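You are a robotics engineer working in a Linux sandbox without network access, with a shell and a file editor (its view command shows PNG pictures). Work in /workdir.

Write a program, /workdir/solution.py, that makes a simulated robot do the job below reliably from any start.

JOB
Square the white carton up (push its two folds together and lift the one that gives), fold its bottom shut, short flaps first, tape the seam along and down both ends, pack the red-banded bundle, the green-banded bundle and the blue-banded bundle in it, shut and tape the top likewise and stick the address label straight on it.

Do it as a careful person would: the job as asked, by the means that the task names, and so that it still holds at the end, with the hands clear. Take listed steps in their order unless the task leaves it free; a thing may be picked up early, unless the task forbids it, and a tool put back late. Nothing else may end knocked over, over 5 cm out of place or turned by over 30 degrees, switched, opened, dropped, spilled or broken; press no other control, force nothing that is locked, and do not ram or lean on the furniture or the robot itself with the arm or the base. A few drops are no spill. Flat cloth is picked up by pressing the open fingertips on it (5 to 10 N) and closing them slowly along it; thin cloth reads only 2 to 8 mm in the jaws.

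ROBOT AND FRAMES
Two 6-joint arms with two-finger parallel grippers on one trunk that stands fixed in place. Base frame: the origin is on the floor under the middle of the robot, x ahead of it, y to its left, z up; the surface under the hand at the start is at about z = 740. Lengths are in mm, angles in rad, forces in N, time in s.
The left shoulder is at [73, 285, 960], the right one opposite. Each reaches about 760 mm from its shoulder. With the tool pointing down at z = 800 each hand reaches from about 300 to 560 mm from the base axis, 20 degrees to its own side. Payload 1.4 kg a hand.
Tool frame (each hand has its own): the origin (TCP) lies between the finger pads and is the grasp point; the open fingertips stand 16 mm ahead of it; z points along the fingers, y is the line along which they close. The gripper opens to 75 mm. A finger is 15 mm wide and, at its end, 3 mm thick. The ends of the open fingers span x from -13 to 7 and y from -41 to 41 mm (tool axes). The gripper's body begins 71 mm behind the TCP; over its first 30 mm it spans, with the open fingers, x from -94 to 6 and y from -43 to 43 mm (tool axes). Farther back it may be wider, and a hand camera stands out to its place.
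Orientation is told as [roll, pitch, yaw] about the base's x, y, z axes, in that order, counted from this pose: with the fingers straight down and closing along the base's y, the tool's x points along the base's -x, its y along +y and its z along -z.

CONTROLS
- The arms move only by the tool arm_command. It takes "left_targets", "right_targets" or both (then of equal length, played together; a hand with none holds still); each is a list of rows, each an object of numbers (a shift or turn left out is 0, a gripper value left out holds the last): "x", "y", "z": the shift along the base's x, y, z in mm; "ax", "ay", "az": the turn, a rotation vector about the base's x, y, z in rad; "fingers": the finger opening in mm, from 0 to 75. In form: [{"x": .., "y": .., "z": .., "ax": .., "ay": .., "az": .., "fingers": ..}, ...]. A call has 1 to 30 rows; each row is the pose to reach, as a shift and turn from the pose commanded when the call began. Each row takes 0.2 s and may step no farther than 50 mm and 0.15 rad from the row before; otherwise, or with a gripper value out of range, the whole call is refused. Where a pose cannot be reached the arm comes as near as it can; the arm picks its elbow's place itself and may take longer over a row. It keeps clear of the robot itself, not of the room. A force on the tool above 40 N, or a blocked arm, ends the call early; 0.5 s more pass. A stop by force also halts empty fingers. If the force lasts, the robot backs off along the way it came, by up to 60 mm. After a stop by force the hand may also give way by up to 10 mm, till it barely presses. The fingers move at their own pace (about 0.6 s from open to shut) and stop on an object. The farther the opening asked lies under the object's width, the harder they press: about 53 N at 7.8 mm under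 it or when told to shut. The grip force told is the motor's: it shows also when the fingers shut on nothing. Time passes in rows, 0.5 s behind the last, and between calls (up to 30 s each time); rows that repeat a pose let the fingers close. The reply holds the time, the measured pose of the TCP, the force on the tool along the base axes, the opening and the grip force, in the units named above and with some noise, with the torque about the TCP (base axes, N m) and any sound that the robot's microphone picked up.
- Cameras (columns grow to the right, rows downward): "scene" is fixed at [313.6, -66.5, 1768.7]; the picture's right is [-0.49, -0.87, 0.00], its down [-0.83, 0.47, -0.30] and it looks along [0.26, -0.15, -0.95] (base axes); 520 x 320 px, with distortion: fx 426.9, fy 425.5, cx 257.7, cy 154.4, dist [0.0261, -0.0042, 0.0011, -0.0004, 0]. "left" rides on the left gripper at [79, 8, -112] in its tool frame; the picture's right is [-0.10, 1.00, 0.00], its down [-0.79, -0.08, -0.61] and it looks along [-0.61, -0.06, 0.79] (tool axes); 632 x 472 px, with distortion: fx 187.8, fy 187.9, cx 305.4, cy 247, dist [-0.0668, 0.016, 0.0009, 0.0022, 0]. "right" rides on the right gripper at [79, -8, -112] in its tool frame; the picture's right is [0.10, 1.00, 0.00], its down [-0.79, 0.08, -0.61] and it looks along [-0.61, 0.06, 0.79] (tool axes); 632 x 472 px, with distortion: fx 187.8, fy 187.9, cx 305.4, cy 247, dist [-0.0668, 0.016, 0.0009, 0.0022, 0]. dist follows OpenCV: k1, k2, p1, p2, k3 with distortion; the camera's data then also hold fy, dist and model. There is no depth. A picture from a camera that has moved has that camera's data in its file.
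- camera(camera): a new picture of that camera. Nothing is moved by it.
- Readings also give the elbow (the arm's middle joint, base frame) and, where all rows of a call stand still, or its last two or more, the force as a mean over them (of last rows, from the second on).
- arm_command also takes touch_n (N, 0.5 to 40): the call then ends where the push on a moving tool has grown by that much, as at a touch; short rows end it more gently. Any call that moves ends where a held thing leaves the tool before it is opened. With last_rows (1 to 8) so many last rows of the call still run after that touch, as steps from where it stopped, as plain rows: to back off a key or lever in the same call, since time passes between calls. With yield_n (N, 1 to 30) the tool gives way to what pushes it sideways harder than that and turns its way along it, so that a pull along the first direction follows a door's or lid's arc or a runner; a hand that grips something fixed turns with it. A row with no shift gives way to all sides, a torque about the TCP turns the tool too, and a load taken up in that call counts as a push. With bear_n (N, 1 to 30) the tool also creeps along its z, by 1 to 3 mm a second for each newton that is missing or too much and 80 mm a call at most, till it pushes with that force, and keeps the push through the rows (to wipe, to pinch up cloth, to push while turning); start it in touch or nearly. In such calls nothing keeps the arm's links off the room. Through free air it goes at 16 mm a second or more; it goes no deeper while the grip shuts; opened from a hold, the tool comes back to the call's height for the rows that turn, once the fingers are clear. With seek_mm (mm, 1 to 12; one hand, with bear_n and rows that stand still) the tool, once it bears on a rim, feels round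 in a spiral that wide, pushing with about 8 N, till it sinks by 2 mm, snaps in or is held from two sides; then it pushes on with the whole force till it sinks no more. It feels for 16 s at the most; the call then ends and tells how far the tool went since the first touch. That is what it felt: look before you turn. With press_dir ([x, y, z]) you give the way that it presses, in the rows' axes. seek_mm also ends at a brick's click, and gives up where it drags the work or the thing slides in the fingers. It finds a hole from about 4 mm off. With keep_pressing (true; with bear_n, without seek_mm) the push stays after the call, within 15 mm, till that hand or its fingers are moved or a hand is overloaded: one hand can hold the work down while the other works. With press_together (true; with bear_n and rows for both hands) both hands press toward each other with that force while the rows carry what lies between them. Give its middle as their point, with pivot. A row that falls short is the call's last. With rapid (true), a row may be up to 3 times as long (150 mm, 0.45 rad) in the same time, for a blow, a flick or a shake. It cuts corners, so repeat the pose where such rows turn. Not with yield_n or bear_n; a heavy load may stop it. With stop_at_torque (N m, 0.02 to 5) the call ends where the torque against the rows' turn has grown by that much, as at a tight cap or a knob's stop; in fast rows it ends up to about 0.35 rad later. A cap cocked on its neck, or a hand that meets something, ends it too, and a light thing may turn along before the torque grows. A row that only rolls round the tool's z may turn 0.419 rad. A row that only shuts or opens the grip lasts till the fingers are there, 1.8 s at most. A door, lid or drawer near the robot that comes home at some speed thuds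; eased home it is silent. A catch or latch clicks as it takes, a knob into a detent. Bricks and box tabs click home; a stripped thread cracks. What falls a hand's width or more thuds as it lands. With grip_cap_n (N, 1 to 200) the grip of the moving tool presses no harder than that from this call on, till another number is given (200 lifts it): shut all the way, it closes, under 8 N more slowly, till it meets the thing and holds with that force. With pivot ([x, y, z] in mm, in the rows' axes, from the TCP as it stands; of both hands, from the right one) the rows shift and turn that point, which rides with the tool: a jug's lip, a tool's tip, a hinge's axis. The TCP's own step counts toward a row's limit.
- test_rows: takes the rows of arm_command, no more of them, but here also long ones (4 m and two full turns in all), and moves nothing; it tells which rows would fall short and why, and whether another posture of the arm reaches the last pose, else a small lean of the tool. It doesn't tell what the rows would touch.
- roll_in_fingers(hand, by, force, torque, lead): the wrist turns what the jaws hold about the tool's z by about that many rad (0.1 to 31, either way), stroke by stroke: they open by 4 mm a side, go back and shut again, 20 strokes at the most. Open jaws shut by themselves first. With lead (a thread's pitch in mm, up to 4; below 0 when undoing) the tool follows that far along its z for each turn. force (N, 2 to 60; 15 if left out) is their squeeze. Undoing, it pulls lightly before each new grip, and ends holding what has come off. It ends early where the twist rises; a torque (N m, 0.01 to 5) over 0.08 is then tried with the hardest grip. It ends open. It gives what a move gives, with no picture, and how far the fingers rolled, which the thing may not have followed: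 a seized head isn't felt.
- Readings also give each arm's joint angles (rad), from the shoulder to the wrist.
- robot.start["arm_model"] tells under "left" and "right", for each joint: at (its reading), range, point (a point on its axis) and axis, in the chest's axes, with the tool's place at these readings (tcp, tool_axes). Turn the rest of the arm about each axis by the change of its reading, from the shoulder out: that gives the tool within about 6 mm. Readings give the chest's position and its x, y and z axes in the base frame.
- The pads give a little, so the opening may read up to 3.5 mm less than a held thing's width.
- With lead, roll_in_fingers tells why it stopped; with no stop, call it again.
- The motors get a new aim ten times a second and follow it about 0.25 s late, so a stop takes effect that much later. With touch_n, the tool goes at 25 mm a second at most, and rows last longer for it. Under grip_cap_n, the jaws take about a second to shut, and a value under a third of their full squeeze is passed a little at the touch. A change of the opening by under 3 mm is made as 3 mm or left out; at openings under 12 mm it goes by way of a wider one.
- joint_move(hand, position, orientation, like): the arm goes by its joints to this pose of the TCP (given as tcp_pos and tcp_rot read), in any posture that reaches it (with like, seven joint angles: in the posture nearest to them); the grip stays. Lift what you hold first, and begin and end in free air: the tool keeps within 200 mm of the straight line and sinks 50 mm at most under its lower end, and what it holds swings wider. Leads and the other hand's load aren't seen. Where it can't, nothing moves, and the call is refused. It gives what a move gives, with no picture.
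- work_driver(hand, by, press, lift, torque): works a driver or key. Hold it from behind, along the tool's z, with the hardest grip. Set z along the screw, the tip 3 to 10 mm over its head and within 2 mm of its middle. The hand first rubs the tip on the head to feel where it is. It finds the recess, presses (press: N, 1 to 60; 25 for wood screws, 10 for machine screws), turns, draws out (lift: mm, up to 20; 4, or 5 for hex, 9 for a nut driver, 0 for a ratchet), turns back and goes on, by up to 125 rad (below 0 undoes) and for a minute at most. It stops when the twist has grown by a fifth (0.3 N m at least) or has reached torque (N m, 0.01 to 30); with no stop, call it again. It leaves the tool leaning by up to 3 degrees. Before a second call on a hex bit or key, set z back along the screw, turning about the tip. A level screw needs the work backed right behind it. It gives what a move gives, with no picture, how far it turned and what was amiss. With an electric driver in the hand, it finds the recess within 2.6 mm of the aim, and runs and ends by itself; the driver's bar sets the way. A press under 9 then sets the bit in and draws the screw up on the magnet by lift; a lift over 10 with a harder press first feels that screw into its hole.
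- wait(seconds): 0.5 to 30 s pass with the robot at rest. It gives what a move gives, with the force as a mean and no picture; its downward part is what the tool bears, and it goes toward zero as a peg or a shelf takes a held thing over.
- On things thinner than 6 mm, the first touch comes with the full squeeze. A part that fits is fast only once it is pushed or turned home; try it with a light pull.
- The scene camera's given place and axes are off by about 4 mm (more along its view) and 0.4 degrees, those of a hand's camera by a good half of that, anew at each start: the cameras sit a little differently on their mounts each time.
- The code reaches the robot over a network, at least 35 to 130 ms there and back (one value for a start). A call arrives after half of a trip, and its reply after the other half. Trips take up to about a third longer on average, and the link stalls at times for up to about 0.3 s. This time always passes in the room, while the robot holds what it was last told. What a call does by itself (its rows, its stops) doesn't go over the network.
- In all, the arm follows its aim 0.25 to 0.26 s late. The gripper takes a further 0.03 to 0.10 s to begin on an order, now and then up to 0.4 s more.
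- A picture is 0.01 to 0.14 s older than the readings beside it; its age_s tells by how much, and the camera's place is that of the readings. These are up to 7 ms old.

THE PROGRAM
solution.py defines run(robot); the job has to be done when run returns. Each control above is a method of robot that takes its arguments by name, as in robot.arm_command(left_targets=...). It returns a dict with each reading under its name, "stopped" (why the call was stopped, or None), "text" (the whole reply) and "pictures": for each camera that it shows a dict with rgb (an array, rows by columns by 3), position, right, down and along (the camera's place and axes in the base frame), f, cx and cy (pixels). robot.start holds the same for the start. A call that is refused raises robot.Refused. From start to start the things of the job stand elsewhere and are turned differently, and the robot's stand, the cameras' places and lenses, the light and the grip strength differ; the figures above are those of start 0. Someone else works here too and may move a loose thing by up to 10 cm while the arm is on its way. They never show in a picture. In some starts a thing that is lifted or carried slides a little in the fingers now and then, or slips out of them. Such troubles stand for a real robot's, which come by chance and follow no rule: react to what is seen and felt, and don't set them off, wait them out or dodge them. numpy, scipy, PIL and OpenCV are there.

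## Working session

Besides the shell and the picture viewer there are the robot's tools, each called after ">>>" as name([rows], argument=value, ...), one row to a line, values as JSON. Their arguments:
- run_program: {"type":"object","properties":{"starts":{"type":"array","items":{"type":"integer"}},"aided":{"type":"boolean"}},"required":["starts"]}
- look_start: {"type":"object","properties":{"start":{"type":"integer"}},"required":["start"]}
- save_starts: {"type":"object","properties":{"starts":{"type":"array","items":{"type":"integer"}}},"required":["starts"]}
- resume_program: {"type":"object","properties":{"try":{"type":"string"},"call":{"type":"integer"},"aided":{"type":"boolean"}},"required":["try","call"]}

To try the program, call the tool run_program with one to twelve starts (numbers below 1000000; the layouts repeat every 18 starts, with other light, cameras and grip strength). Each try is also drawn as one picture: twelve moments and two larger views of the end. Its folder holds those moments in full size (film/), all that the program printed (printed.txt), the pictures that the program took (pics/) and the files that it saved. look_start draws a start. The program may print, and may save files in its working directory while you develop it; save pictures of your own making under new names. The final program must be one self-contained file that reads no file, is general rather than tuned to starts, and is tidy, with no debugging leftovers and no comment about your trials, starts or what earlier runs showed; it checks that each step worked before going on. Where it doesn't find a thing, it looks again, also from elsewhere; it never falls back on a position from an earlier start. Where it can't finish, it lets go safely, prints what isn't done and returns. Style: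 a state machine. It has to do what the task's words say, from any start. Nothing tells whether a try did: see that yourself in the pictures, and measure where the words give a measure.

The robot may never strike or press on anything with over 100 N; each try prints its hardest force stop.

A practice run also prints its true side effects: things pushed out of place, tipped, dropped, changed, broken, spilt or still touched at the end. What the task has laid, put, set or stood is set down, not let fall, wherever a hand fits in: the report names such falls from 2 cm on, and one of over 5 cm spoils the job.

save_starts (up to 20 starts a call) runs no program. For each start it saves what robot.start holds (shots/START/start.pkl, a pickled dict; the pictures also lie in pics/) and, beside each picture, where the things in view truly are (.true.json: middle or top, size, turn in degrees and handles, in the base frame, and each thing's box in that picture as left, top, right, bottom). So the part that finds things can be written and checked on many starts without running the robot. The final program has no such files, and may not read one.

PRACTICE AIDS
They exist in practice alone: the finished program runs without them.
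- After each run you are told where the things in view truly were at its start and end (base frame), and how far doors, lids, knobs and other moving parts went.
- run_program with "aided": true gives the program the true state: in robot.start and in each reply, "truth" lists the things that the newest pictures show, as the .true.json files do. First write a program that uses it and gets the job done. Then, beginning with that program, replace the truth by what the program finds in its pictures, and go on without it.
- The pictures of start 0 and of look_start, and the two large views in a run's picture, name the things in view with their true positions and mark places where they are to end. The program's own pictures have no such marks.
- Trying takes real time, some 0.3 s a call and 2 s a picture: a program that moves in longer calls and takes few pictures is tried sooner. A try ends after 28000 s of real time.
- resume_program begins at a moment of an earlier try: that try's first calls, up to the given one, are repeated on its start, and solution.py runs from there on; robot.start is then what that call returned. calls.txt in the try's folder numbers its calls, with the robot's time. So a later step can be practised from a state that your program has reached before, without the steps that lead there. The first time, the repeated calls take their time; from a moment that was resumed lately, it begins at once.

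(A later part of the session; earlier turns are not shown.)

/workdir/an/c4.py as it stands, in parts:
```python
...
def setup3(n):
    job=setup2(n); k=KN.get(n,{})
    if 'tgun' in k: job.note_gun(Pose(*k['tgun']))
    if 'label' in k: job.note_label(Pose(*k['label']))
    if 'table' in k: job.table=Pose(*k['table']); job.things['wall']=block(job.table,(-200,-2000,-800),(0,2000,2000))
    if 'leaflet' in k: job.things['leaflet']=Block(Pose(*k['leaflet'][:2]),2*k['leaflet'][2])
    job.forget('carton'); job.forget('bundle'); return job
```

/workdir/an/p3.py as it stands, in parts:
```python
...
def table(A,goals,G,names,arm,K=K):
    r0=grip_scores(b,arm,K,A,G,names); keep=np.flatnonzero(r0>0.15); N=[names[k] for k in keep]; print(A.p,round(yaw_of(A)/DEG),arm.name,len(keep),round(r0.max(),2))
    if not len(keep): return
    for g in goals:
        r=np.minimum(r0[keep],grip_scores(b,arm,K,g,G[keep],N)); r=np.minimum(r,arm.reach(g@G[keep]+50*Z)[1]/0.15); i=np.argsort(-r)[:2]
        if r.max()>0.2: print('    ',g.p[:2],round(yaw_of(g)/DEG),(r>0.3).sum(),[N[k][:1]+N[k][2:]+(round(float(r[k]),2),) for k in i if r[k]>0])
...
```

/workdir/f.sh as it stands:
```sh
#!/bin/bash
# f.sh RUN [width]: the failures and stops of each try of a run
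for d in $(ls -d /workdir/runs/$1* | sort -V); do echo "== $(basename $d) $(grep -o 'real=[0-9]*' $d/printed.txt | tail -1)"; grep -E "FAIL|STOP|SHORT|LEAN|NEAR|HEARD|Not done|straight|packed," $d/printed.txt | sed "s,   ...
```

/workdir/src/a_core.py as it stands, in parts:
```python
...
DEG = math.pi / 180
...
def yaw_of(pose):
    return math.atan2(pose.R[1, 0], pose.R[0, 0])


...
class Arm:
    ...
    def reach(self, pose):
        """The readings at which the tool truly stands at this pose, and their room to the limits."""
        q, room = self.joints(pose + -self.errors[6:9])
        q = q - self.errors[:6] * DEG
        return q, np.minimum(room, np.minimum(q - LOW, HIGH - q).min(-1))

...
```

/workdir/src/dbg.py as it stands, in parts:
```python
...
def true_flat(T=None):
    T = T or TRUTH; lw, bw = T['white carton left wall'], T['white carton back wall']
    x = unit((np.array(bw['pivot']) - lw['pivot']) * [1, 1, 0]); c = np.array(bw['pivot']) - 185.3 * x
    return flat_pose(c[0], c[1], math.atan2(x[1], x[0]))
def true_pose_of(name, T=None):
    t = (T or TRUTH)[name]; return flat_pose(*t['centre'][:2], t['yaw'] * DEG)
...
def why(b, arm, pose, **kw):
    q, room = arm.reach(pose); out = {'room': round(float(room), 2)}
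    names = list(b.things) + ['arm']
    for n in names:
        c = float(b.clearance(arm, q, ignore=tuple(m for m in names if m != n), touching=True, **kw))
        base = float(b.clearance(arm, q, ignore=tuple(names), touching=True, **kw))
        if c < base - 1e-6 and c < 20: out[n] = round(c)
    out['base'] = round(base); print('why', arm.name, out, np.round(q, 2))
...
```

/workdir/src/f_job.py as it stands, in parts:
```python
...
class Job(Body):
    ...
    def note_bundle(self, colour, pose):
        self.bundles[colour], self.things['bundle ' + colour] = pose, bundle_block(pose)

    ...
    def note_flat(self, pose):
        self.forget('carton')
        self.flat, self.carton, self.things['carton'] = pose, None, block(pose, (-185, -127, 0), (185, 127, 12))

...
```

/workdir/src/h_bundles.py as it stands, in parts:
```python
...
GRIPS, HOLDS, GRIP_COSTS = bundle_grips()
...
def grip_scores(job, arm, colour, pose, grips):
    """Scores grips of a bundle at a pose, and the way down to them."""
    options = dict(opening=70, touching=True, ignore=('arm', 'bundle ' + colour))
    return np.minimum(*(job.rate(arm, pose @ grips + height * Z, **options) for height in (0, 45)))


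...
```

```bash
cd /workdir && cat src/f_job.py src/i_open.py src/w_run.py
```

```text
# ---------------------------------------------------------------- the robot at its job

class Job(Body):
    """The robot, with what it knows of the things of its job."""

    def __init__(self, robot):
        super().__init__(robot)
        self.table = self.flat = self.carton = self.gun = self.gun_home = None
        self.label = self.label_hold = self.label_place = self.taken = None
        self.bundles, self.packed, self.seams, self.visits = {}, [], 0, Counter()

    def note_bundle(self, colour, pose):
        self.bundles[colour], self.things['bundle ' + colour] = pose, bundle_block(pose)

    def note_gun(self, pose):
        self.gun = pose
        self.things |= gun_blocks(pose)

    def note_label(self, pose):
        self.label = pose
        self.things |= {'label sheet': block(pose, (-38, -57, -2), (38, 57, 2)),
                        'feeder head': block(pose, (-28, -25, -40), (28, 85, 0)),
                        'feeder foot': block(pose, (-60, -25, -75), (60, 85, -40))}

    def note_flat(self, pose):
        self.forget('carton')
        self.flat, self.carton, self.things['carton'] = pose, None, block(pose, (-185, -127, 0), (185, 127, 12))

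    def note_carton(self, carton):
        self.carton = carton
        self.things |= carton.blocks()

    def forget(self, name):
        self.things = {other: thing for other, thing in self.things.items() if not other.startswith(name)}

    def take(self, arm, name, grip, balls, weight):
        """Notes that a thing is no longer where it lay, but in a hand."""
        self.forget(name)
        self.taken = name
        arm.hold(grip, balls, weight)

    def table_room(self, points, ignore, overhang=10):
        """How far sets of points keep from the things on the table and, less strictly, from its edges."""
        least = np.minimum((self.table.local(points)[..., :2] + [0, overhang]).min(-1), SHELF.distance(points))
        for name, thing in self.things.items():
            if not name.startswith(ignore):
                least = np.minimum(least, thing.distance(points))
        return least.min(-1)

    def rest(self, arm):
        """Draws an arm back over its own base."""
        pose = arm.tool([0.25 if arm is self.left else -0.55, -0.25, 1.45, 1.35, math.pi / 2, 0])
        if max(np.multiply(arm.aim.pose.gap(pose), (1, 100))) > 25:
            self.travel(arm, pose)

    def make_way(self, arm, postures):
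        """Draws an arm back, clear of some postures that the other is about to take."""
        q = grid(np.arange(-0.9, 0.31, 0.15), (-0.25, -0.5), (1.45, 1.75), [1.35], [math.pi / 2], [0])
        room = np.minimum(self.clearance(arm, q, other_q=postures), 45)
        self.travel(arm, arm.tool(q[(room - 5 * norm(q - arm.q)).argmax()]))

    def shot(self, arm):
        picture = self.note(self.robot.camera(camera=arm.name))['pictures'][arm.name]
        arm.mount = mount_of(arm, picture)
        return Shot(self, arm, picture)

    def see_hold(self, arm, outline, hold, balls, doubt):
        """Sees how a thing lies in the hand."""
        arm.hold(hold, weight=arm.weight[0])
        seen = locate_held(self.shot(arm), outline, hold, doubt)
        arm.hold(seen, balls, arm.weight[0])
        self.trace('hold', seen.p, turn_of(seen.R @ hold.R.T) / DEG)
        return seen

    def in_view(self, arm, poses, points):
        """The part of some points that a hand's camera would see, for an array of tool poses."""
        cameras = poses @ arm.mount
        eyes = cameras.p[:, None]
        rays, length = unit(points - eyes), norm(points - eyes)
        local = rays @ cameras.R
        seen = (np.abs(local[..., :2]) < [1.45, 1.15] * local[..., 2:]).all(-1)
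        for one in self.arms:
            centres, radii = one.balls(one.reach(poses)[0] if one is arm else one.q)
            apart = norm(centres - eyes)[:, None]
            behind = rays @ np.swapaxes(centres - eyes, -1, -2) > np.sqrt(np.abs(apart ** 2 - (radii + 6) ** 2))
            seen &= ~(behind & (apart > radii + 26) & (apart < length[..., None] + radii)).any(-1)
        for thing in (SHELF, *self.things.values()):
            seen &= ~thing.hides(eyes, points)
        return seen.mean(-1)

    def viewpoints(self, arm, points, distances, slant=0.55, side=Z, count=6000):
        """Free tool poses that look at some points from a range of distances and from one side, up to a cosine.

        Gives them with their fitness and the part of the points in view.
        """
        turns = Rotation.from_quat(self.random.normal(size=(count, 4))).as_matrix()
        sights = (turns @ unit([-0.15, 0, 1] + self.random.normal(0, (0.1, 0.25, 0), (count, 3)))[..., None])[..., 0]
        eyes = points.mean(0) - self.random.uniform(*distances, (count, 1)) * sights
        poses = Pose(eyes - turns @ arm.mount.p, turns)
        poses = poses[(-sights @ side > slant) & (arm.reach(poses)[1] > 0.1)]
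        fitness = self.rate(arm, poses)
        if not (fitness > 0.6).any():
            raise Failed(f'the {arm.name} arm finds no place to look from')
        return poses[fitness > 0.6], fitness[fitness > 0.6], self.in_view(arm, poses[fitness > 0.6], points)

    def look_from(self, arm, points, distances=(200, 330), slant=0.6, afresh=False, side=Z):
        """Takes a picture of some points from a good place, near to where the arm is or (afresh) unlike it."""
        poses, fitness, part = self.viewpoints(arm, points, distances, slant, side)
        effort = np.abs(arm.reach(poses)[0] - arm.q).max(-1)
        self.travel(arm, poses[(part + 0.3 * fitness - (-0.1 if afresh else 0.12) * effort).argmax()])
        return self.shot(arm)

    def nearer_arm(self, point):
        return self.left if point[1] > 0 else self.right


# ---------------------------------------------------------------- squaring the carton up

FINGER_EDGE = np.array([7.0, 0, 16])
FLAT_RIM = np.vstack([grid(span(185, 37), (-127, 127), [6]), grid((-185, 185), span(127, 42), [6])])
FLAT_GRIPS = stack([placed(spot, about(Z, roll * DEG) @ R, TIP) for spot in grid((0, -50, 50), (0, -50, 50), [11])
                    for roll in (0, 90, 180, 270) for R in pitched([0, -20, 20])])
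STOP_LEANS = (0, 0.1, 0.2, 0.3)
OPENED = Pose([-66, 0, 77], about(X, -math.pi / 2))     # the squared carton, in the flat one's frame


def fold_stop(lean, opened=0):
    """The shut left fingers against the left fold, in the flat carton's frame, with the walls opened by degrees."""
    return placed([-187.6, 0, 1.3 + 7 * lean], about(Y, -0.2 * opened * DEG) @ axes([0.466, lean, -1], y=-X), TIP)


def fold_lifter(opened=2):
    """The open right fingers under the right fold, which swings up on an arc."""
    spot = [35.1 + 150 * math.cos(opened * DEG), 0, 3.2 + 150 * math.sin(opened * DEG)]
    return placed(spot, axes([-0.675, 0, -1], x=-X), FINGER_EDGE)


def squeeze_scores(job, flats):
    """Scores an array of poses of the flat carton for being squared up there, for each lean of the left hand."""
    options = dict(touching=True, ignore=('arm', 'carton'))
    right = np.min([job.rate(job.right, flats @ fold_lifter(angle) + 12 * Z, -force * flats.R[:, :, 0], opening=64,
                             **options) for angle, force in ((2, 18), (50, 4), (95, 0), (143, 0))], 0)
    left = [np.min([job.rate(job.left, flats @ (fold_stop(lean, angle) + (-back, 0, 12)), opening=0, **options)
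                    for angle, back in ((0, 0), (95, 10))], 0) - lean for lean in STOP_LEANS]
    lying = job.table_room(flats.at(grid((-185, -75, 35), (-130, 130), (40, 100))), ('carton', 'wall'), overhang=110)
    return np.minimum(left, np.minimum(right, lying / 30))


def find_flat_again(job, arm=None, reach=130):
    """Looks for the flat carton, from where a hand stands or else from above."""
    shot = job.shot(arm) if arm else job.look_from(job.right, job.flat.at(FLAT_RIM), (260, 400), 0.75)
    pose, part = locate([shot], FLAT, job.flat, reach, reach / 3, 10 if reach > 50 else 4)
    if part < 0.5 and not arm:
        pose, part = locate(overview(job), FLAT, job.flat, 200, 60, 14)
    if part < 0.4:
        raise Failed('the flat carton is not to be seen')
    job.note_flat(pose)
    return pose


def opening_scores(job, flats):
    """Scores an array of poses of the flat carton for being squared up there and, less strictly, stood up."""
    score = np.minimum(squeeze_scores(job, flats).max(0), job.table_room(flats.at(FLAT_RIM), ('carton',), 110) / 25)
    grips = pinches(Carton(Pose()), BOTTOM)
    grips = grips[(grips.p[:, 0] < -100) & (np.abs(grips.p[:, 1]) < 15) & (grips.R[:, 1, 2] > 0.6) & (grips.R[:, 2, 0] > 0)]
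    poses = (flats[score > 0] @ OPENED)[:, None] @ grips
    ease = np.minimum(*(job.rate(job.right, poses @ Pose(-back * Z), opening=24, touching=True, ignore=('arm', 'carton'))
                        for back in (0, 40)))
    score[score > 0] *= 0.45 + np.clip(ease.max(1), 0, 0.55)
    return score


def drag(job, arm, corners, force):
    """Presses the fingertips on something that lies on the table, and draws it along from corner to corner."""
    job.move(arm, corners[0], push=-3 * Z, speed=40)
    steps = [Step(corners[0], -force * Z)]
    for start, end in zip(corners, corners[1:]):
        pull = 0.3 * force * unit(end.p - start.p + 1e-6)
        steps += [Step(start.toward(end, part), pull - force * Z) for part in (0.1, 0.4, 0.7, 1)]
    job.follow({arm: steps}, 60)
    job.follow({arm: [Step(arm.true_pose()), Step(arm.true_pose() + 45 * Z)]}, 80)


def plan_drag(job, goal):
    """The score of drawing the flat carton to a goal, and the tool's way; it turns only as it slides some way."""
    flat, options = job.flat, []
    swing = wrap(yaw_of(goal) - yaw_of(flat)) / DEG
    goal = slid(goal, (0, 0, 0.1 * swing + np.clip(swing, -3, 3)))
    detour = min(math.sqrt(max((3 * swing) ** 2 - flat.gap(goal)[0] ** 2, 0)) / 2, 70)
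    for way in about(Z, np.arange(0, 360, 45 if detour else 360) * DEG) @ X:
        corners = stack([flat, flat.toward(goal, 0.5) + detour * way, goal])
        swept = stack([corners[k].toward(corners[k + 1], part) for k in (0, 1) for part in (0, 0.5, 1)])
        grips = job.rate(job.right, swept[:, None] @ FLAT_GRIPS + 12 * Z, touching=True, ignore=('carton',)).min(0)
        room = job.table_room(swept[1:].at(FLAT_RIM), ('carton',), 150).min() + 10
        grip = (grips - norm(FLAT_GRIPS.p[:, :2]) / 150 - 2 * FLAT_GRIPS.R[:, 2, 2]).argmax()
        options.append((min(grips[grip], room / 25) - 0.3 * abs(way @ unit(goal.p - flat.p + 1e-6)) * (detour > 0),
                        corners @ FLAT_GRIPS[grip]))
    return max(options, key=lambda option: option[0])


def choose_drag(job):
    """The flat carton's goal and the tool's way there; None if it lies well enough."""
    xs, ys, yaws = range(290, 471, 12), range(-340, -111, 12), range(-116, -79, 4)
    goals = slid(Pose(TABLE * Z), grid(xs, ys, yaws))
    exact = np.clip(opening_scores(job, goals), -0.1, 1)
    score = uniform_filter(exact.reshape(len(xs), len(ys), -1), 3, mode='constant').ravel()
    now = opening_scores(job, stack([job.flat]))[0]
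    job.trace('flat', job.flat.p, round(yaw_of(job.flat) / DEG), round(now, 2), round(score.max(), 2))
    if now > (0.75 - 0.04 * job.visits[place_flat]) * exact[score.argmax()] > 0:
        return None
    for number in np.argsort(norm(goals.p - job.flat.p) / 1000 - score / max(score.max(), 0.05))[:30]:
        ease, way = plan_drag(job, goals[number])
        if ease > 0.1:
            return goals[number], way
    if now < 0.1:
        raise Failed('there is no room to square the carton up')
    return None


def place_flat(job):
    """Draws the flat carton to where both hands can get at its folds."""
    job.rest(job.left)
    find_flat_again(job)
    plan = choose_drag(job)
    if not plan:
        return square_up
    job.travel(job.right, plan[1][0] + 30 * Z, 75)
    drag(job, job.right, list(plan[1]), 9)
    job.note_flat(plan[0])
    return place_flat


def square_up(job):
    """Pushes the folds together, lifts the right one, and bends the walls on past square so that they stay."""
    left, right, flat = job.left, job.right, job.flat
    lean = STOP_LEANS[squeeze_scores(job, stack([flat])).argmax()]
    job.travel(right, flat @ (fold_lifter() + (12, 0, 25)), 64)
    job.travel(left, flat @ (fold_stop(lean) + (-8, 0, 20)), 0)
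    for arm in job.arms:
        job.settle(arm, 2)
    frames = {arm: find_flat_again(job, arm, 20) for arm in job.arms}
    along = flat.R[:, 0]
    stop, lifter = frames[left] @ fold_stop(lean), frames[right] @ fold_lifter()
    job.follow({left: [Step(stop + (-4 * along - 3 * Z))], right: [Step(lifter + (4 * along - 3 * Z))]}, 40)
    for force, down, up in ((0, 3, 0), (3, 3, 0), (6, 3, 0), (12, 3, 0), (18, 3, 0), (18, 0, 4), (18, 0, 12), (18, 0, 24)):
        job.follow({left: [Step(stop, force * along - 3 * Z)],
                    right: [Step(lifter + up * Z, -force * along - down * Z, point=FINGER_EDGE)]}, 30)
        job.trace(force, up)
        if abs(norm(left.true_pose().p - right.true_pose().p) - norm(stop.p - lifter.p)) > 20:
            raise Failed('a hand has slipped off its fold')
        if 0 < force < 18:
            stop, lifter = Pose(left.true_pose().p, stop.R), Pose(right.true_pose().p, lifter.R)
    frames = {left: stop @ fold_stop(lean).inverse(), right: lifter @ fold_lifter().inverse()}

    def lifting(angle, force, down):
        way = flat.R @ unit([220 + 150 * math.cos(angle * DEG), 0, 150 * math.sin(angle * DEG)])
        return {left: [Step(frames[left] @ fold_stop(lean, angle), force * way * [1, 1, 0] - 3 * Z)],
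                right: [Step(frames[right] @ fold_lifter(angle), -force * way - down * Z, point=FINGER_EDGE)]}

    for stage in ((25, 10, 0), (35, 6, 0), (50, 4, 0), (70, 4, 0), (90, 3, 2), (95, 1, 5)):
        job.follow(lifting(*stage), 40)
        job.trace(*stage)
    job.forget('carton')
    job.note_carton(Carton(flat @ OPENED, 5 * DEG))
    job.move(left, left.true_pose() + -18 * along + 18 * Z)
    job.rest(left)
    for angle, down in ((110, 3), (125, 2), (143, 2), (143, 2), (125, 1), (108, 1), (97, 0)):
        job.follow({right: lifting(angle, 0, down)[right]}, 50)
        job.trace(angle, down)
    job.shift(right, 35 * Z + 20 * along, speed=50)
    return stand_up


# ---------------------------------------------------------------- the state machine

PATIENCE, MOST_VISITS = 3, 25
AFTER_FAILURE = {square_up: place_flat, fold_short: review_flaps, fold_long: review_flaps, swing: review_flaps,
                 take_gun: review_flaps, tape: check_tape, put_gun_down: check_tape, check_tape: review_flaps,
                 pack: line_up, take_label: reach_label, stick_label: review_label}     # other states are tried again


def ease_off(job, arm):
    job.move(arm, arm.true_pose())


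def put_back(job, arm):
    """Lays what a hand holds where it came from."""
    if arm.held and job.taken == 'gun':
        put_gun_down(job)
    elif arm.held and job.taken == 'carton':
        set_carton_down(job, arm, job.carton.pose)
    elif arm.held:
        colour = job.taken.split()[-1]
        lay_bundle(job, arm, colour, arm.grasp, job.bundles[colour])


def set_down(job, arm):
    """Lowers what a hand still holds till it rests on what is below, and opens the fingers."""
    if arm.held:
        centres, radii = arm.balls(arm.q)
        job.shift(arm, (TABLE - (centres[:, 2] - radii).min()) * Z, touch_n=8)
        job.grip(arm, 75)
        job.shift(arm, 50 * Z)


def let_go(job, arms):
    """Ends all pushing, lays down what is held, and draws the arms back; the higher one first."""
    arms = sorted(arms, key=lambda arm: -arm.read.p[2])
    for act in (ease_off, put_back, put_back, set_down, Job.rest, Job.rest):
        for arm in arms:
            with suppress(Exception):
                act(job, arm)


def report(job):
    steps = {'squaring the carton up': job.carton, 'shutting and taping its bottom': job.seams > 0,
             **{f'packing the {colour}-banded bundle': colour in job.packed for colour in BANDS},
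             'shutting and taping its top': job.seams > 1, 'sticking the label on': job.label_place}
    undone = [name for name, done in steps.items() if not done]
    print('Not done: ' + ', '.join(undone) if undone else 'The carton is packed, taped and labelled.')


def enter(job, state):
    return state(job)


def recover(job, state):
    """Lets go as far as is needed after a state has failed, and gives the state in which that can be made good."""
    if state is take_gun and holds_lid(job):
        let_go(job, [job.right])
        return take_gun
    if not job.label_hold:
        let_go(job, job.arms)
    return AFTER_FAILURE.get(state, state)


def work(job, state):
    """Each state does one step, checks it, and gives the next."""
    failures = Counter()
    while state and job.visits[state] < MOST_VISITS:
        job.visits[state] += 1
        try:
            failures[state], state = 0, enter(job, state)
        except Exception as reason:
            print(f'{state.__name__}: {reason}')
            failures[state] += 1
            if failures[state] <= PATIENCE:
                state = recover(job, state)
            elif state is return_gun:
                let_go(job, job.arms)
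                state = reach_label
            else:
                break
    let_go(job, job.arms)
    report(job)


def run(robot):
    work(Job(robot), survey)
```

```bash
cd /workdir && cat an/m12.py an/c4.py; (time python3 an/m12.py 9) 2>&1 | tail -20; ls shots | head -30; ls runs | tail -20
```

```text
exec(open('/workdir/an/c4.py').read())
def pick_bundle(job,arm,colour,grip,hold):
    q,room=arm.reach(job.bundles[colour]@grip); sc=grip_scores(job,arm,colour,job.bundles[colour],stack([grip]))[0]
    k=np.argwhere(norm(GRIPS.p-grip.p)+norm((GRIPS.R-grip.R).reshape(*GRIPS.p.shape[:2],9))<1e-6)[0]
    out.append(f"{colour[0]}{arm.name[0].upper()} s{sc:.1f} c{GRIP_COSTS[k[0],k[1]]:.2f} p{math.degrees(math.acos(-grip.R[2,2])):.0f}")
def lay_bundle(job,arm,colour,hold,goal): job.note_bundle(colour,goal); out.append(f"->{goal.p[0]:.0f},{goal.p[1]:.0f};")
for n in map(int,sys.argv[1:]):
    job=setup3(n); job.note_flat(true_flat()); out=[]; t=time.time()
    for c in BANDS: job.note_bundle(c,true_pose_of(c+'-banded bundle'))
    try:
        for it in range(8):
            if shelve(job) is not shelve: break
    except Failed as e: out.append(str(e))
    print(n,*out,f't{time.time()-t:.0f}',flush=True)
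exec(open('/workdir/an/lib.py').read()); exec(load())
import time
def setup(n):
    T=truth(n); TRUTH.clear(); TRUTH.update(T); job=Job(Rb(n))
    for a in job.arms:
        a.q=np.array([0.25 if a is job.left else -0.55, -0.25, 1.45, 1.35, math.pi / 2, 0]); a.sent=a.read=a.tool(a.q); a.aim=Step(a.sent)
    for c in BANDS: job.note_bundle(c,true_pose_of(c+'-banded bundle'))
    job.note_flat(true_flat()); L=true_pose_of('address label') if 'address label' in T else flat_pose(760,-80,-150*DEG); L.p[2]=LABEL_HEIGHT; job.note_label(L)
    G=(true_pose_of('red tape gun') if 'red tape gun' in T else flat_pose(120,-620,-40*DEG))@Pose([31.4,6.2,29]); job.note_gun(G)
    return job
def tables():
    if os.path.exists('/workdir/an/tables.pkl'): return pickle.load(open('/workdir/an/tables.pkl','rb'))
    out={}
    for d in sorted(glob.glob('/workdir/runs/07[89]*')+glob.glob('/workdir/runs/08[01]*')):
        n=int(d.split('start')[1])
        try:
            job=Job(Rb(1)); TRUTH.clear(); thaw(job,pickle.loads(records(d+'/state.pkl')[-1][2])); T=job.table
            if T is None and n not in out:
                job,S=stored(os.path.basename(d)); T=None
            if T: out[n]=(T.p,T.R)
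        except Exception as e: print(d,e)
    pickle.dump(out,open('/workdir/an/tables.pkl','wb')); return out
def setup2(n):
    job=setup(n); t=tables().get(n)
    job.table=Pose(*t) if t else flat_pose(560,170,-136*DEG)
    if not t:
        loc=job.table.local(np.array([p.p for p in job.bundles.values()]+[job.flat.p])); job.table=job.table@Pose([min(0,loc[:,0].min()-65),min(0,loc[:,1].min()-70),0])
    L=true_pose_of('carton leaflet') if 'carton leaflet' in TRUTH else flat_pose(640,-480,-130*DEG); L=L@Pose([0,-80,0]); job.things['leaflet']=block(L@LEAN,(-215,0,-30),(215,312,4))
    job.things['wall']=block(job.table,(-200,-2000,-800),(0,2000,2000)); return job

KN=pickle.load(open('/workdir/an/known.pkl','rb'))
def setup3(n):
    job=setup2(n); k=KN.get(n,{})
    if 'tgun' in k: job.note_gun(Pose(*k['tgun']))
    if 'label' in k: job.note_label(Pose(*k['label']))
    if 'table' in k: job.table=Pose(*k['table']); job.things['wall']=block(job.table,(-200,-2000,-800),(0,2000,2000))
    if 'leaflet' in k: job.things['leaflet']=Block(Pose(*k['leaflet'][:2]),2*k['leaflet'][2])
    job.forget('carton'); job.forget('bundle'); return job
9 rL s1.0 c0.00 p0 ->116,-10; bR s1.0 c0.05 p30 ->116,-105; no bundle can be reached t1

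real	0m1.897s
user	0m1.992s
sys	0m0.069s
0
1
10
11
12
13
14
15
16
17
2
3
4
5
6
7
8
9
105_start6
106_start6
107_start6
108_start6
109_start6
110_start6
111_start6
112_start0
112_start1
112_start10
112_start11
112_start13
112_start16
112_start2
112_start3
112_start4
112_start7
112_start8
112_start9
113_start11
```

```bash
cd /workdir && cat src/e_things.py src/l_gun.py
```

```text
# ---------------------------------------------------------------- the other things

def flat_outline():
    """The upper faces of the flat carton's flaps; x runs from its left fold to the right, y to its top."""
    def corner(x, y):
        return x, y, 6.3 + 5.2 * min(x + 185, 150) / 150

    rows = []
    for side in (1, -1):
        for x0, x1, end in ((-183, -38, 123.5), (-32.4, 183, 127.2)):
            rows += edge(corner(x0, side * end), corner(x1, side * end), side * Y)
            rows += edge(corner(x0, side * 51), corner(x0, side * end), -X)
            rows += edge(corner(x1, side * 51), corner(x1, side * end), X)
    return Outline(whiteness, rows)


FLAT = flat_outline()


def band_rows(x=18.5, y=28.0, z=32.5):
    """The band round a bundle, which lies along x."""
    rows = []
    for s in (1, -1):
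        rows += edge((s * x, -y, z), (s * x, y, z), s * X, spacing=4)
        for height, out, face, across in ((z, s * Y, Z, s * Y), (z, Z, s * Y, Z), (0, -Z, s * Y, 0 * Z)):
            rows += edge((-x, s * y, height), (x, s * y, height), out, face, across, 4)
        for end in (1, -1):
            rows += edge((end * x, s * y, 0), (end * x, s * y, z), end * X, s * Y, spacing=4)
    return rows


BANDS = {'red': Outline(redness, band_rows()), 'green': Outline(greenness, band_rows()),
         'blue': Outline(blueness, band_rows())}


def gun_outline():
    """The red hub and handle of the tape gun, which lies on its side; x runs from the handle to the hub."""
    ways = about(Z, np.arange(36) * 10 * DEG)
    rows = [(37 * R[:, 0] + 26 * Z, R[:, 1], R[:, 0], Z, 0 * Z) for R in ways]
    rows += edge((-192, -35, 14), (-192, -13, 14), -X, Z, -X)
    for y, out in ((-35, -Y), (-13, Y)):
        rows += edge((-192, y, 14), (-64, y, 14), out, Z, out, 6)
        rows += edge((-192, y, -14), (-64, y, -14), -Z, out, spacing=6)
    return Outline(redness, rows)


GUN, GUN_HEIGHT = gun_outline(), TABLE + 29
LABEL, LABEL_HEIGHT = Outline(whiteness, rectangle((-38, -57), (38, 57), 0)), TABLE + 75    # -y is its free end
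LEAN = Pose(2 * Z, about(X, 59.2 * DEG))    # the leaflet's sheet, from the middle of its lower edge
LEAFLET = Outline(whiteness, edge((-210, 0, 0), (210, 0, 0), -Y, spacing=10)
                  + edge((-210, 0, 0), (-210, 190, 0), -X, spacing=10)
                  + edge((210, 0, 0), (210, 190, 0), X, spacing=10)).at(LEAN)
TABLE_SIDE = Outline(warmth, edge((0, -250, 0), (0, 350, 0), -X, spacing=10))
BUNDLE = np.array([98.0, 55.0, 34.0])


def locate_bundle(shots, colour, pose, reach, rise=0.01):
    """A bundle's pose near a first one, or None."""
    band = BANDS[colour]
    found, part = locate(shots, band, pose, reach, 90, 9, rise=rise)
    inner, outer = (middle([shot.colour_at(band.colour, found.at(grid((-x, x), span(22, 11), [32.5]))) for shot in shots])
                    for x in (14, 34))
    return slid(found, (0, 0, 180 * (found.R[:, 0] @ pose.R[:, 0] < 0))) if part > 0.35 and inner > outer + 0.12 else None


def bundle_block(pose):
    return block(pose, BUNDLE * [-0.5, -0.5, 0], BUNDLE * [0.5, 0.5, 1])


def gun_blocks(pose):
    return {'gun body': block(pose, (-60, -75, -29), (125, 58, 29)),
            'gun handle': block(pose, (-195, -38, -29), (-60, -10, 15))}


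# ---------------------------------------------------------------- handling the tape gun

GUN_MIDDLE = Pose([-31.4, -6.2, 0])
GUN_BALLS = np.array([(*about(Z, k * 60 * DEG) @ (26 * X), 30) for k in range(6)]
                     + [(110, -62, z, 13) for z in (-16, 0, 16)] + [(70, -35, z, 18) for z in (-12, 12)]
                     + [(x, -24, 0, 16) for x in range(-70, -181, -22)])
WORKING_GRIPS = grid((-80, -88), (-6, -3, 0, 4), (0, -10, 10), [0])
OTHER_GRIPS = grid((-80, -92, -105, -120, -140, -165), span(40, 10), (0, -10, 10, -20, 20, -30, 30), (0, 180))


def gun_grip(x=-86, tilt=0, roll=0, spin=0):
    """A grip of the gun's handle from its upper side; without spin, the camera is toward the hub."""
    R = about(X, roll * DEG) @ about(Y, -tilt * DEG) @ axes(-Z, x=X) @ about(Z, spin * DEG)
    return Pose([x, -24, 0], R) @ Pose(4 * Z)


def gun_scores(job, poses, grips):
    """Scores grips of the gun where it lies, and the way down to them."""
    options = dict(opening=50, load=NO_LOAD, touching=True, ignore=('arm', 'gun'))
    return np.minimum(*(job.rate(job.right, poses @ grips + height * Z, **options) for height in (0, 50)))


def grip_worth(job, rows):
    """Scores rows of gun_grip's arguments for taking the gun up; the nearer to square and to the hub, the better."""
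    grips, balls = stack([gun_grip(*row) for row in rows]), hand_balls(50)
    centres = grips.at(balls[:, :3])
    room = (np.maximum(norm(centres[..., :2]) - 56, centres[..., 2] - 28) - balls[:, 3]).min(-1)    # to the roll
    score = np.minimum(np.minimum(gun_scores(job, job.gun, grips), room / 6), 0.8)
    return np.where(score > 0.1, score - np.abs(rows - [-84, -2, 0, 0]) @ [1 / 250, 1 / 200, 1 / 60, 0], -9)


def gun_places(job):
    """Free places for the gun round its home, and how far each is from it; 1 is out of place."""
    changes = grid(span(132, 12), span(132, 12), np.arange(-24, 85, 6))
    places = slid(job.gun_home @ GUN_MIDDLE, changes) @ GUN_MIDDLE.inverse()
    cost = np.maximum(norm(changes[:, :2]) / 50, np.abs(changes[:, 2]) / 30) + norm(changes) / 1000
    points, home = places.at(GUN_BALLS[:, :3]), job.gun_home.at(GUN_BALLS[:, :3])
    beyond = job.table.local(points)[..., 0].max(-1) - job.table.local(home)[:, 0].max()
    room = job.table_room(points[:, :11], ('gun',))
    free = (room > min(25, room[cost.argmin()] - 3)) & (beyond < 25)
    return places[free], cost[free]


def find_gun(job):
    """Looks for the gun where it was last, and then all over the table. If it was moved there, so is its home."""
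    last, lay_there = job.gun, 'gun body' in job.things
    shot = job.look_from(job.right, last.at(GUN.points[::4]), (220, 330), 0.75)
    pose, part = locate([shot], GUN, last, 125, 45, 12)
    if part < 0.45:
        pose, part = locate(overview(job), GUN, flat_pose(250, -500, 0, GUN_HEIGHT), (320, 300), 180, 14)
    if part < 0.4:
        raise Failed('the tape gun is lost')
    job.note_gun(pose)
    if not job.gun_home or lay_there and last.gap(pose)[0] > 25:
        job.gun_home = pose @ last.inverse() @ (job.gun_home or last)


def check_hold(job):
    job.see_hold(job.right, GUN, job.right.grasp, GUN_BALLS, 0.3)


def pick_gun(job, x, tilt, roll, spin):
    arm, planned, grip = job.right, job.gun, gun_grip(x, tilt, roll, spin)
    job.travel(arm, planned @ grip + 55 * Z, 50)
    pose, part = locate([job.shot(arm)], GUN, planned, 30, 10, 6, rise=5)
    if part < 0.35 or arm.reach(pose @ grip)[1] < -0.02:
        raise Failed('the tape gun is not where it was')
    job.move(arm, pose @ grip + 35 * Z)
    job.settle(arm, 1.5)
    job.move(arm, pose @ grip, speed=60)
    job.settle(arm, 2)
    if arm.true_pose().p[2] > arm.aim.pose.p[2] + 5 or not 17 < job.grip(arm, 0) < 29:
        job.grip(arm, 50)
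        job.shift(arm, 55 * Z)
        raise Failed('the tape gun was not gripped')
    job.take(arm, 'gun', gun_grip(x, tilt, 0, spin), GUN_BALLS, 4)
    job.shift(arm, 25 * Z, speed=50)
    check_hold(job)


def lay_gun(job, goal):
    """Lays the gun down till the table bears it, and lets go."""
    arm = job.right
    job.travel(arm, goal @ arm.grasp + 25 * Z, margin=12, pace=0.7)
    check_hold(job)
    pose = goal @ arm.grasp
    job.move(arm, pose + 15 * Z)
    job.settle(arm, 3, 2)
    job.move(arm, pose, speed=40)
    job.move(arm, pose, push=-4.5 * Z, speed=40)
    job.grip(arm, 50)
    job.note_gun(goal)
    job.move(arm, pose + 55 * Z, speed=80)


def nearest_place(job, places, cost, hold):
    """The place of least cost at which the gun can be laid down with a hold, and that cost."""
    among = np.flatnonzero(job.right.reach(places @ hold)[1] > 0.04)
    among = among[np.argsort(cost[among])[:150]]
    score = gun_scores(job, places[among], hold)
    total = np.where(score > 0.25, cost[among] + 0.3 * np.maximum(0.8 - score, 0), 9)
    return (places[among[total.argmin()]], total.min()) if len(among) else (None, 9)


def move_gun(job, places, cost):
    """Takes the gun with any grip that serves, and lays it at the best of some places."""
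    worth, options = grip_worth(job, OTHER_GRIPS), []
    for number in np.argsort(-worth)[:40]:
        if worth[number] > -9:
            goal, price = nearest_place(job, places, cost, gun_grip(*OTHER_GRIPS[number] * [1, 1, 0, 1]))
            options.append((price - worth[number], goal, OTHER_GRIPS[number]))
    price, goal, row = min(options, key=lambda option: option[0], default=(9, None, None))
    job.trace('move gun', round(price, 2), row)
    if price > 5:
        raise Failed('the hand does not get at the tape gun')
    pick_gun(job, *row)
    lay_gun(job, goal)


def take_gun(job):
    """Takes the gun for taping; first it is turned, if the wrist does not reach round to that grip."""
    find_gun(job)
    worth = grip_worth(job, WORKING_GRIPS)
    if worth.max() > 0.1:
        pick_gun(job, *WORKING_GRIPS[worth.argmax()])
        return tape
    places, cost = gun_places(job)
    among = np.flatnonzero(job.right.reach(places @ gun_grip(tilt=-2))[1] > 0.16)
    among = among[np.argsort(cost[among])[:300]]
    among = among[gun_scores(job, places[among], gun_grip(tilt=-2)) > 0.8]
    move_gun(job, places[among], cost[among])
    return take_gun


def put_gun_down(job):
    goal, price = nearest_place(job, *gun_places(job), job.right.grasp)
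    if price > 5:
        raise Failed('there is no place for the tape gun')
    lay_gun(job, goal)
    return check_tape


def return_gun(job):
    """Sees to it that the gun lies as it was found."""
    find_gun(job)
    shift, angle = (job.gun @ GUN_MIDDLE).gap(job.gun_home @ GUN_MIDDLE)
    if shift < 38 and angle < 24 * DEG:
        return reach_label
    move_gun(job, *gun_places(job))
    return return_gun
```

```bash
cd /workdir && cat > an/m13.py <<'E'
exec(open('/workdir/an/c4.py').read())
n=int(sys.argv[1]); col=sys.argv[2]
job=setup3(n); job.note_flat(true_flat())
P=true_pose_of(col+'-banded bundle'); job.note_bundle(col,P)
print(P.p, yaw_of(P)/DEG, 'label',job.label.p, yaw_of(job.label)/DEG,'flat',job.flat.p,yaw_of(job.flat)/DEG,'table',job.table.p,yaw_of(job.table)/DEG)
for arm in job.arms:
    q,room=arm.reach(P@GRIPS); sc=grip_scores(job,arm,col,P,GRIPS)
    print(arm.name,'best room',room.max(),'n',(room>0).sum(),'score',sc.max())
    for k in np.argsort(-room.ravel())[:6]:
        i,j=np.unravel_index(k,room.shape); print('  ',round(room[i,j],3),round(sc[i,j],2),round(GRIP_COSTS[i,j],2),np.round(q[i,j],2),np.round((P@GRIPS[i,j]).R[:,2],2))
    i,j=np.unravel_index(room.argmax(),room.shape); why(job,arm,P@GRIPS[i,j],opening=70)
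E
python3 an/m13.py 9 green; python3 an/m13.py 12 red; ls shots/9/pics; ./f.sh 112_start9 150 20; sed -n 1,30p runs/112_start9/printed.txt | cut -c1-160
```

```text
[691.  24. 740.] -104.0 label [723.85 -83.3  815.  ] -134.87325119041293 flat [ 323.6  -226.55  740.  ] -134.81576983262497 table [583.96 232.78 740.  ] -135.7139970713525
left best room 0.024930586084976347 n 2 score -0.5411977129336641
   0.025 -1.62 0.93 [ 0.28  1.52  0.57  0.07  0.62 -0.86] [ 0.25 -0.91 -0.32]
   0.014 -2.47 0.83 [ 0.24  1.52  0.55  0.11  0.59 -0.9 ] [ 0.25 -0.91 -0.32]
   -0.011 -1.16 0.97 [ 0.3   1.55  0.51  0.08  0.64 -0.84] [ 0.25 -0.91 -0.32]
   -0.015 -3.32 0.93 [ 0.21  1.54  0.51  0.16  0.57 -0.93] [ 0.25 -0.91 -0.32]
   -0.043 -3.83 0.99 [ 0.19  1.56  0.47  0.21  0.55 -0.95] [ 0.25 -0.91 -0.32]
   -0.081 -0.54 0.89 [ 0.31  1.53  0.41  0.35  0.79 -0.95] [ 0.29 -0.83 -0.47]
why left {'room': 0.02, 'wall': -32, 'base': -29} [ 0.28  1.52  0.57  0.07  0.62 -0.86]
right best room 0.44749686359341306 n 43 score -0.033464547007562295
   0.447 -1.44 0.99 [ 0.38  1.27  1.17 -0.51  1.16 -0.52] [ 0.65  0.69 -0.32]
   0.404 -1.44 0.93 [ 0.4   1.3   1.11 -0.48  1.17 -0.51] [ 0.65  0.69 -0.32]
   0.363 -1.66 1.17 [ 0.35  1.32  1.05 -0.4   1.07 -0.38] [ 0.6   0.73 -0.34]
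   0.361 -0.41 0.95 [ 0.41  1.26  1.05 -0.22  1.27 -0.56] [ 0.65  0.6  -0.47]
   0.359 -1.44 0.85 [ 0.33  1.32  1.04 -0.38  0.93 -0.62] [ 0.5   0.8  -0.32]
   0.321 -1.44 0.83 [ 0.43  1.35  0.99 -0.42  1.2  -0.5 ] [ 0.65  0.69 -0.32]
why right {'room': 0.45, 'base': -29} [ 0.38  1.27  1.17 -0.51  1.16 -0.52]
[666. -38. 740.] -79.0 label [ 731.71 -191.81  815.  ] -140.76620123173052 flat [ 321.08 -270.55  740.  ] -121.231909548517 table [585.52 161.82 740.  ] -135.87223134341303
left best room 0.5271160285412648 n 73 score 0.920611800851384
   0.527 -1.44 0.99 [ 0.41  1.22  1.28 -0.57  1.13 -0.53] [ 0.61 -0.72 -0.32]
   0.49 -1.44 0.93 [ 0.42  1.24  1.23 -0.54  1.15 -0.52] [ 0.61 -0.72 -0.32]
   0.454 -0.27 0.95 [ 0.44  1.19  1.18 -0.28  1.25 -0.57] [ 0.62 -0.63 -0.47]
   0.45 -1.66 1.17 [ 0.37  1.26  1.17 -0.46  1.05 -0.39] [ 0.56 -0.76 -0.34]
   0.444 -1.44 0.85 [ 0.36  1.26  1.16 -0.44  0.91 -0.64] [ 0.46 -0.83 -0.32]
   0.42 -1.44 0.83 [ 0.45  1.29  1.13 -0.49  1.18 -0.51] [ 0.61 -0.72 -0.32]
why left {'room': 0.53, 'base': -29} [ 0.41  1.22  1.28 -0.57  1.13 -0.53]
right best room 0.35779154411063785 n 46 score 0.9206118008513784
   0.358 -1.44 0.83 [ 0.24  1.3   1.04 -0.19  0.63 -0.85] [ 0.29  0.9  -0.32]
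   0.355 -1.44 0.93 [ 0.2   1.3   1.04 -0.16  0.6  -0.88] [ 0.29  0.9  -0.32]
   0.355 -1.44 0.93 [ 0.27  1.3   1.04 -0.22  0.66 -0.82] [ 0.29  0.9  -0.32]
   0.35 -1.44 0.99 [ 0.18  1.3   1.03 -0.14  0.59 -0.91] [ 0.29  0.9  -0.32]
   0.336 -1.44 0.97 [ 0.29  1.32  1.01 -0.22  0.68 -0.8 ] [ 0.29  0.9  -0.32]
   0.324 -0.27 0.89 [ 0.24  1.25  0.99  0.06  0.77 -0.97] [ 0.33  0.82 -0.47]
why right {'room': 0.36, 'base': -29} [ 0.24  1.3   1.04 -0.19  0.63 -0.85]
000_left.json
000_left.png
000_left.true.json
000_right.json
000_right.png
000_right.true.json
000_scene.json
000_scene.png
000_scene.true.json
== 112_start9 real=843
 108 the green-banded bundle was not gripped @shelve:1554 < <genexpr>:1554 < to_shelf:1528 < move_bundle:1515
 111 no bundle can be reached @shelve:1556
 113 no bundle can be reached @shelve:1556
 115 no bundle can be reached @shelve:1556
Not done: squaring the carton up, shutting and taping its bottom, packing the red-banded bundle, packing the green-banded bundle, packing the blue-ban
[0] -> survey t=0 real=0
   locate 4 0.92 
   locate 4 0.90 
   locate 4 0.95 
   locate 4 0.98 (-8 -11 -0.8) z0
   locate 4 0.78 
   locate 4 0.88 
   locate 58 0.89 
   locate 58 0.88 
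   locate 58 0.93 
   locate 58 0.85 (-11 -8 -0.5) z-0
   locate 58 0.84 
   locate 58 0.90 
[68] -> shelve t=0 real=253
   locate 71 1.00 
   locate 85 0.81 
[85] -> shelve t=0 real=767
   locate 88 1.00 
   locate 98 0.50 
[98] -> shelve t=0 real=804
   locate 100 0.98 
  FAIL 108 Failed the green-banded bundle was not gripped at: shelve:1554 < <genexpr>:1554 < to_shelf:1528 < move_bundle:1515
shelve: the green-banded bundle was not gripped
[111] -> shelve t=241 real=836
  FAIL 111 Failed no bundle can be reached at: shelve:1556
shelve: no bundle can be reached
[113] -> shelve t=244 real=840
  FAIL 113 Failed no bundle can be reached at: shelve:1556
shelve: no bundle can be reached
[115] -> shelve t=247 real=843
```

View /workdir/shots/9/pics/000_scene.png

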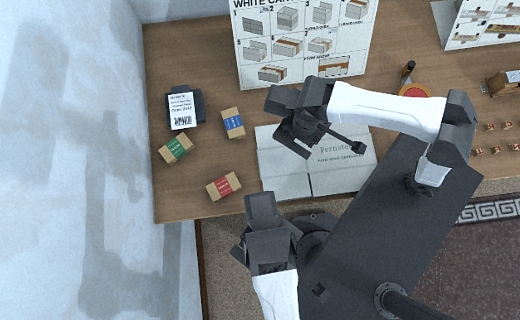

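```bash
cd /workdir && sed -n '346,400p' src/a_core.py; sed -n '1,58p' src/b_body.py; cat an/ed.py
```

```text
        links += [places[..., a, :] + self.side * far * ways[..., a, :] for a, far in ((3, 22), (3, -22), (4, 48), (4, 70))]
        centres = np.concatenate([np.stack(links, -2), tool.at(hand[:, :3])], -2) + errors[6:9]
        return centres, np.r_[LINK_RADII, hand[:, 3]]


# ---------------------------------------------------------------- moving

SHELF_TOP = 856.0
SHELF = block(Pose(), (-130, -432, 815), (163, 432, SHELF_TOP))
FEET = [block(Pose(), (10, y - 45, SHELF_TOP), (125, y + 45, 930)) for y in (-300, 300)]
MAST = block(Pose(), (-125, -62, SHELF_TOP), (-16, 62, 1800))
ROW_MM, ROW_RAD = 46.0, 0.135
MOST_GIVE = 101.0       # an arm whose command lies much farther off counts as blocked
NO_LOAD = np.zeros((0, 4))
NEAR_TIP = np.clip(20 + 0.3 * hand_balls(0)[:, 2], 0, None)     # room that the fingers need not keep at work


def all_turns(directions=200, rolls=12):
    """Orientations spread evenly over all that there are."""
    k = np.arange(directions) + 0.5
    up, around = 1 - 2 * k / directions, k * math.pi * (3 - math.sqrt(5))
    ring = np.sqrt(1 - up ** 2)
    frames = np.array([axes(z, x=X) for z in np.column_stack([ring * np.cos(around), ring * np.sin(around), up])])
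    return (frames[:, None] @ about(Z, np.arange(rolls) * 2 * math.pi / rolls)).reshape(-1, 3, 3)


TURNS = all_turns()


def padded(radii):
    """The radii of an arm's balls with the room that the robot keeps between its arms' links."""
    return radii + np.where(radii >= 35, 24, np.where(radii >= 19, 14, 4))


def apart(balls, others):
    """The room between an arm's balls, for each of its postures, and the other's in any of theirs."""
    (centres, radii), spots = balls, others[0].reshape(-1, 3)
    squares = (centres ** 2).sum(-1)[..., None] + (spots ** 2).sum(-1) - 2 * centres @ spots.T
    gaps = np.sqrt(np.maximum(squares, 0)) - np.resize(padded(others[1]), len(spots)) - padded(radii)[:, None]
    return gaps.min((-1, -2))


class Step:
    """Where the tool is to be, the force that it is to exert at a point of it, and the opening."""

    def __init__(self, pose, push=None, fingers=None, point=TIP):
        self.pose, self.push, self.fingers, self.point = pose, push, fingers, point


def lag(arm):
    """How far the working point of a tool stands off its aim."""
    return arm.true_pose().at(arm.aim.point) - arm.aim.pose.at(arm.aim.point)


class Body:
    """Both arms, moved in terms of where the tools truly are."""

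    def __init__(self, robot):
        self.robot = robot
        self.left, self.right = Arm('left'), Arm('right')
        self.arms = (self.left, self.right)
def sub(f,a,b):
    f='/workdir/src/'+f; s=open(f).read(); assert s.count(a)==1,(f,a,s.count(a)); open(f,'w').write(s.replace(a,b))
def between(f,a,b,new):
    f='/workdir/src/'+f; s=open(f).read(); i=s.index(a); j=s.index(b,i) if b else len(s); open(f,'w').write(s[:i]+new+s[j:])
```

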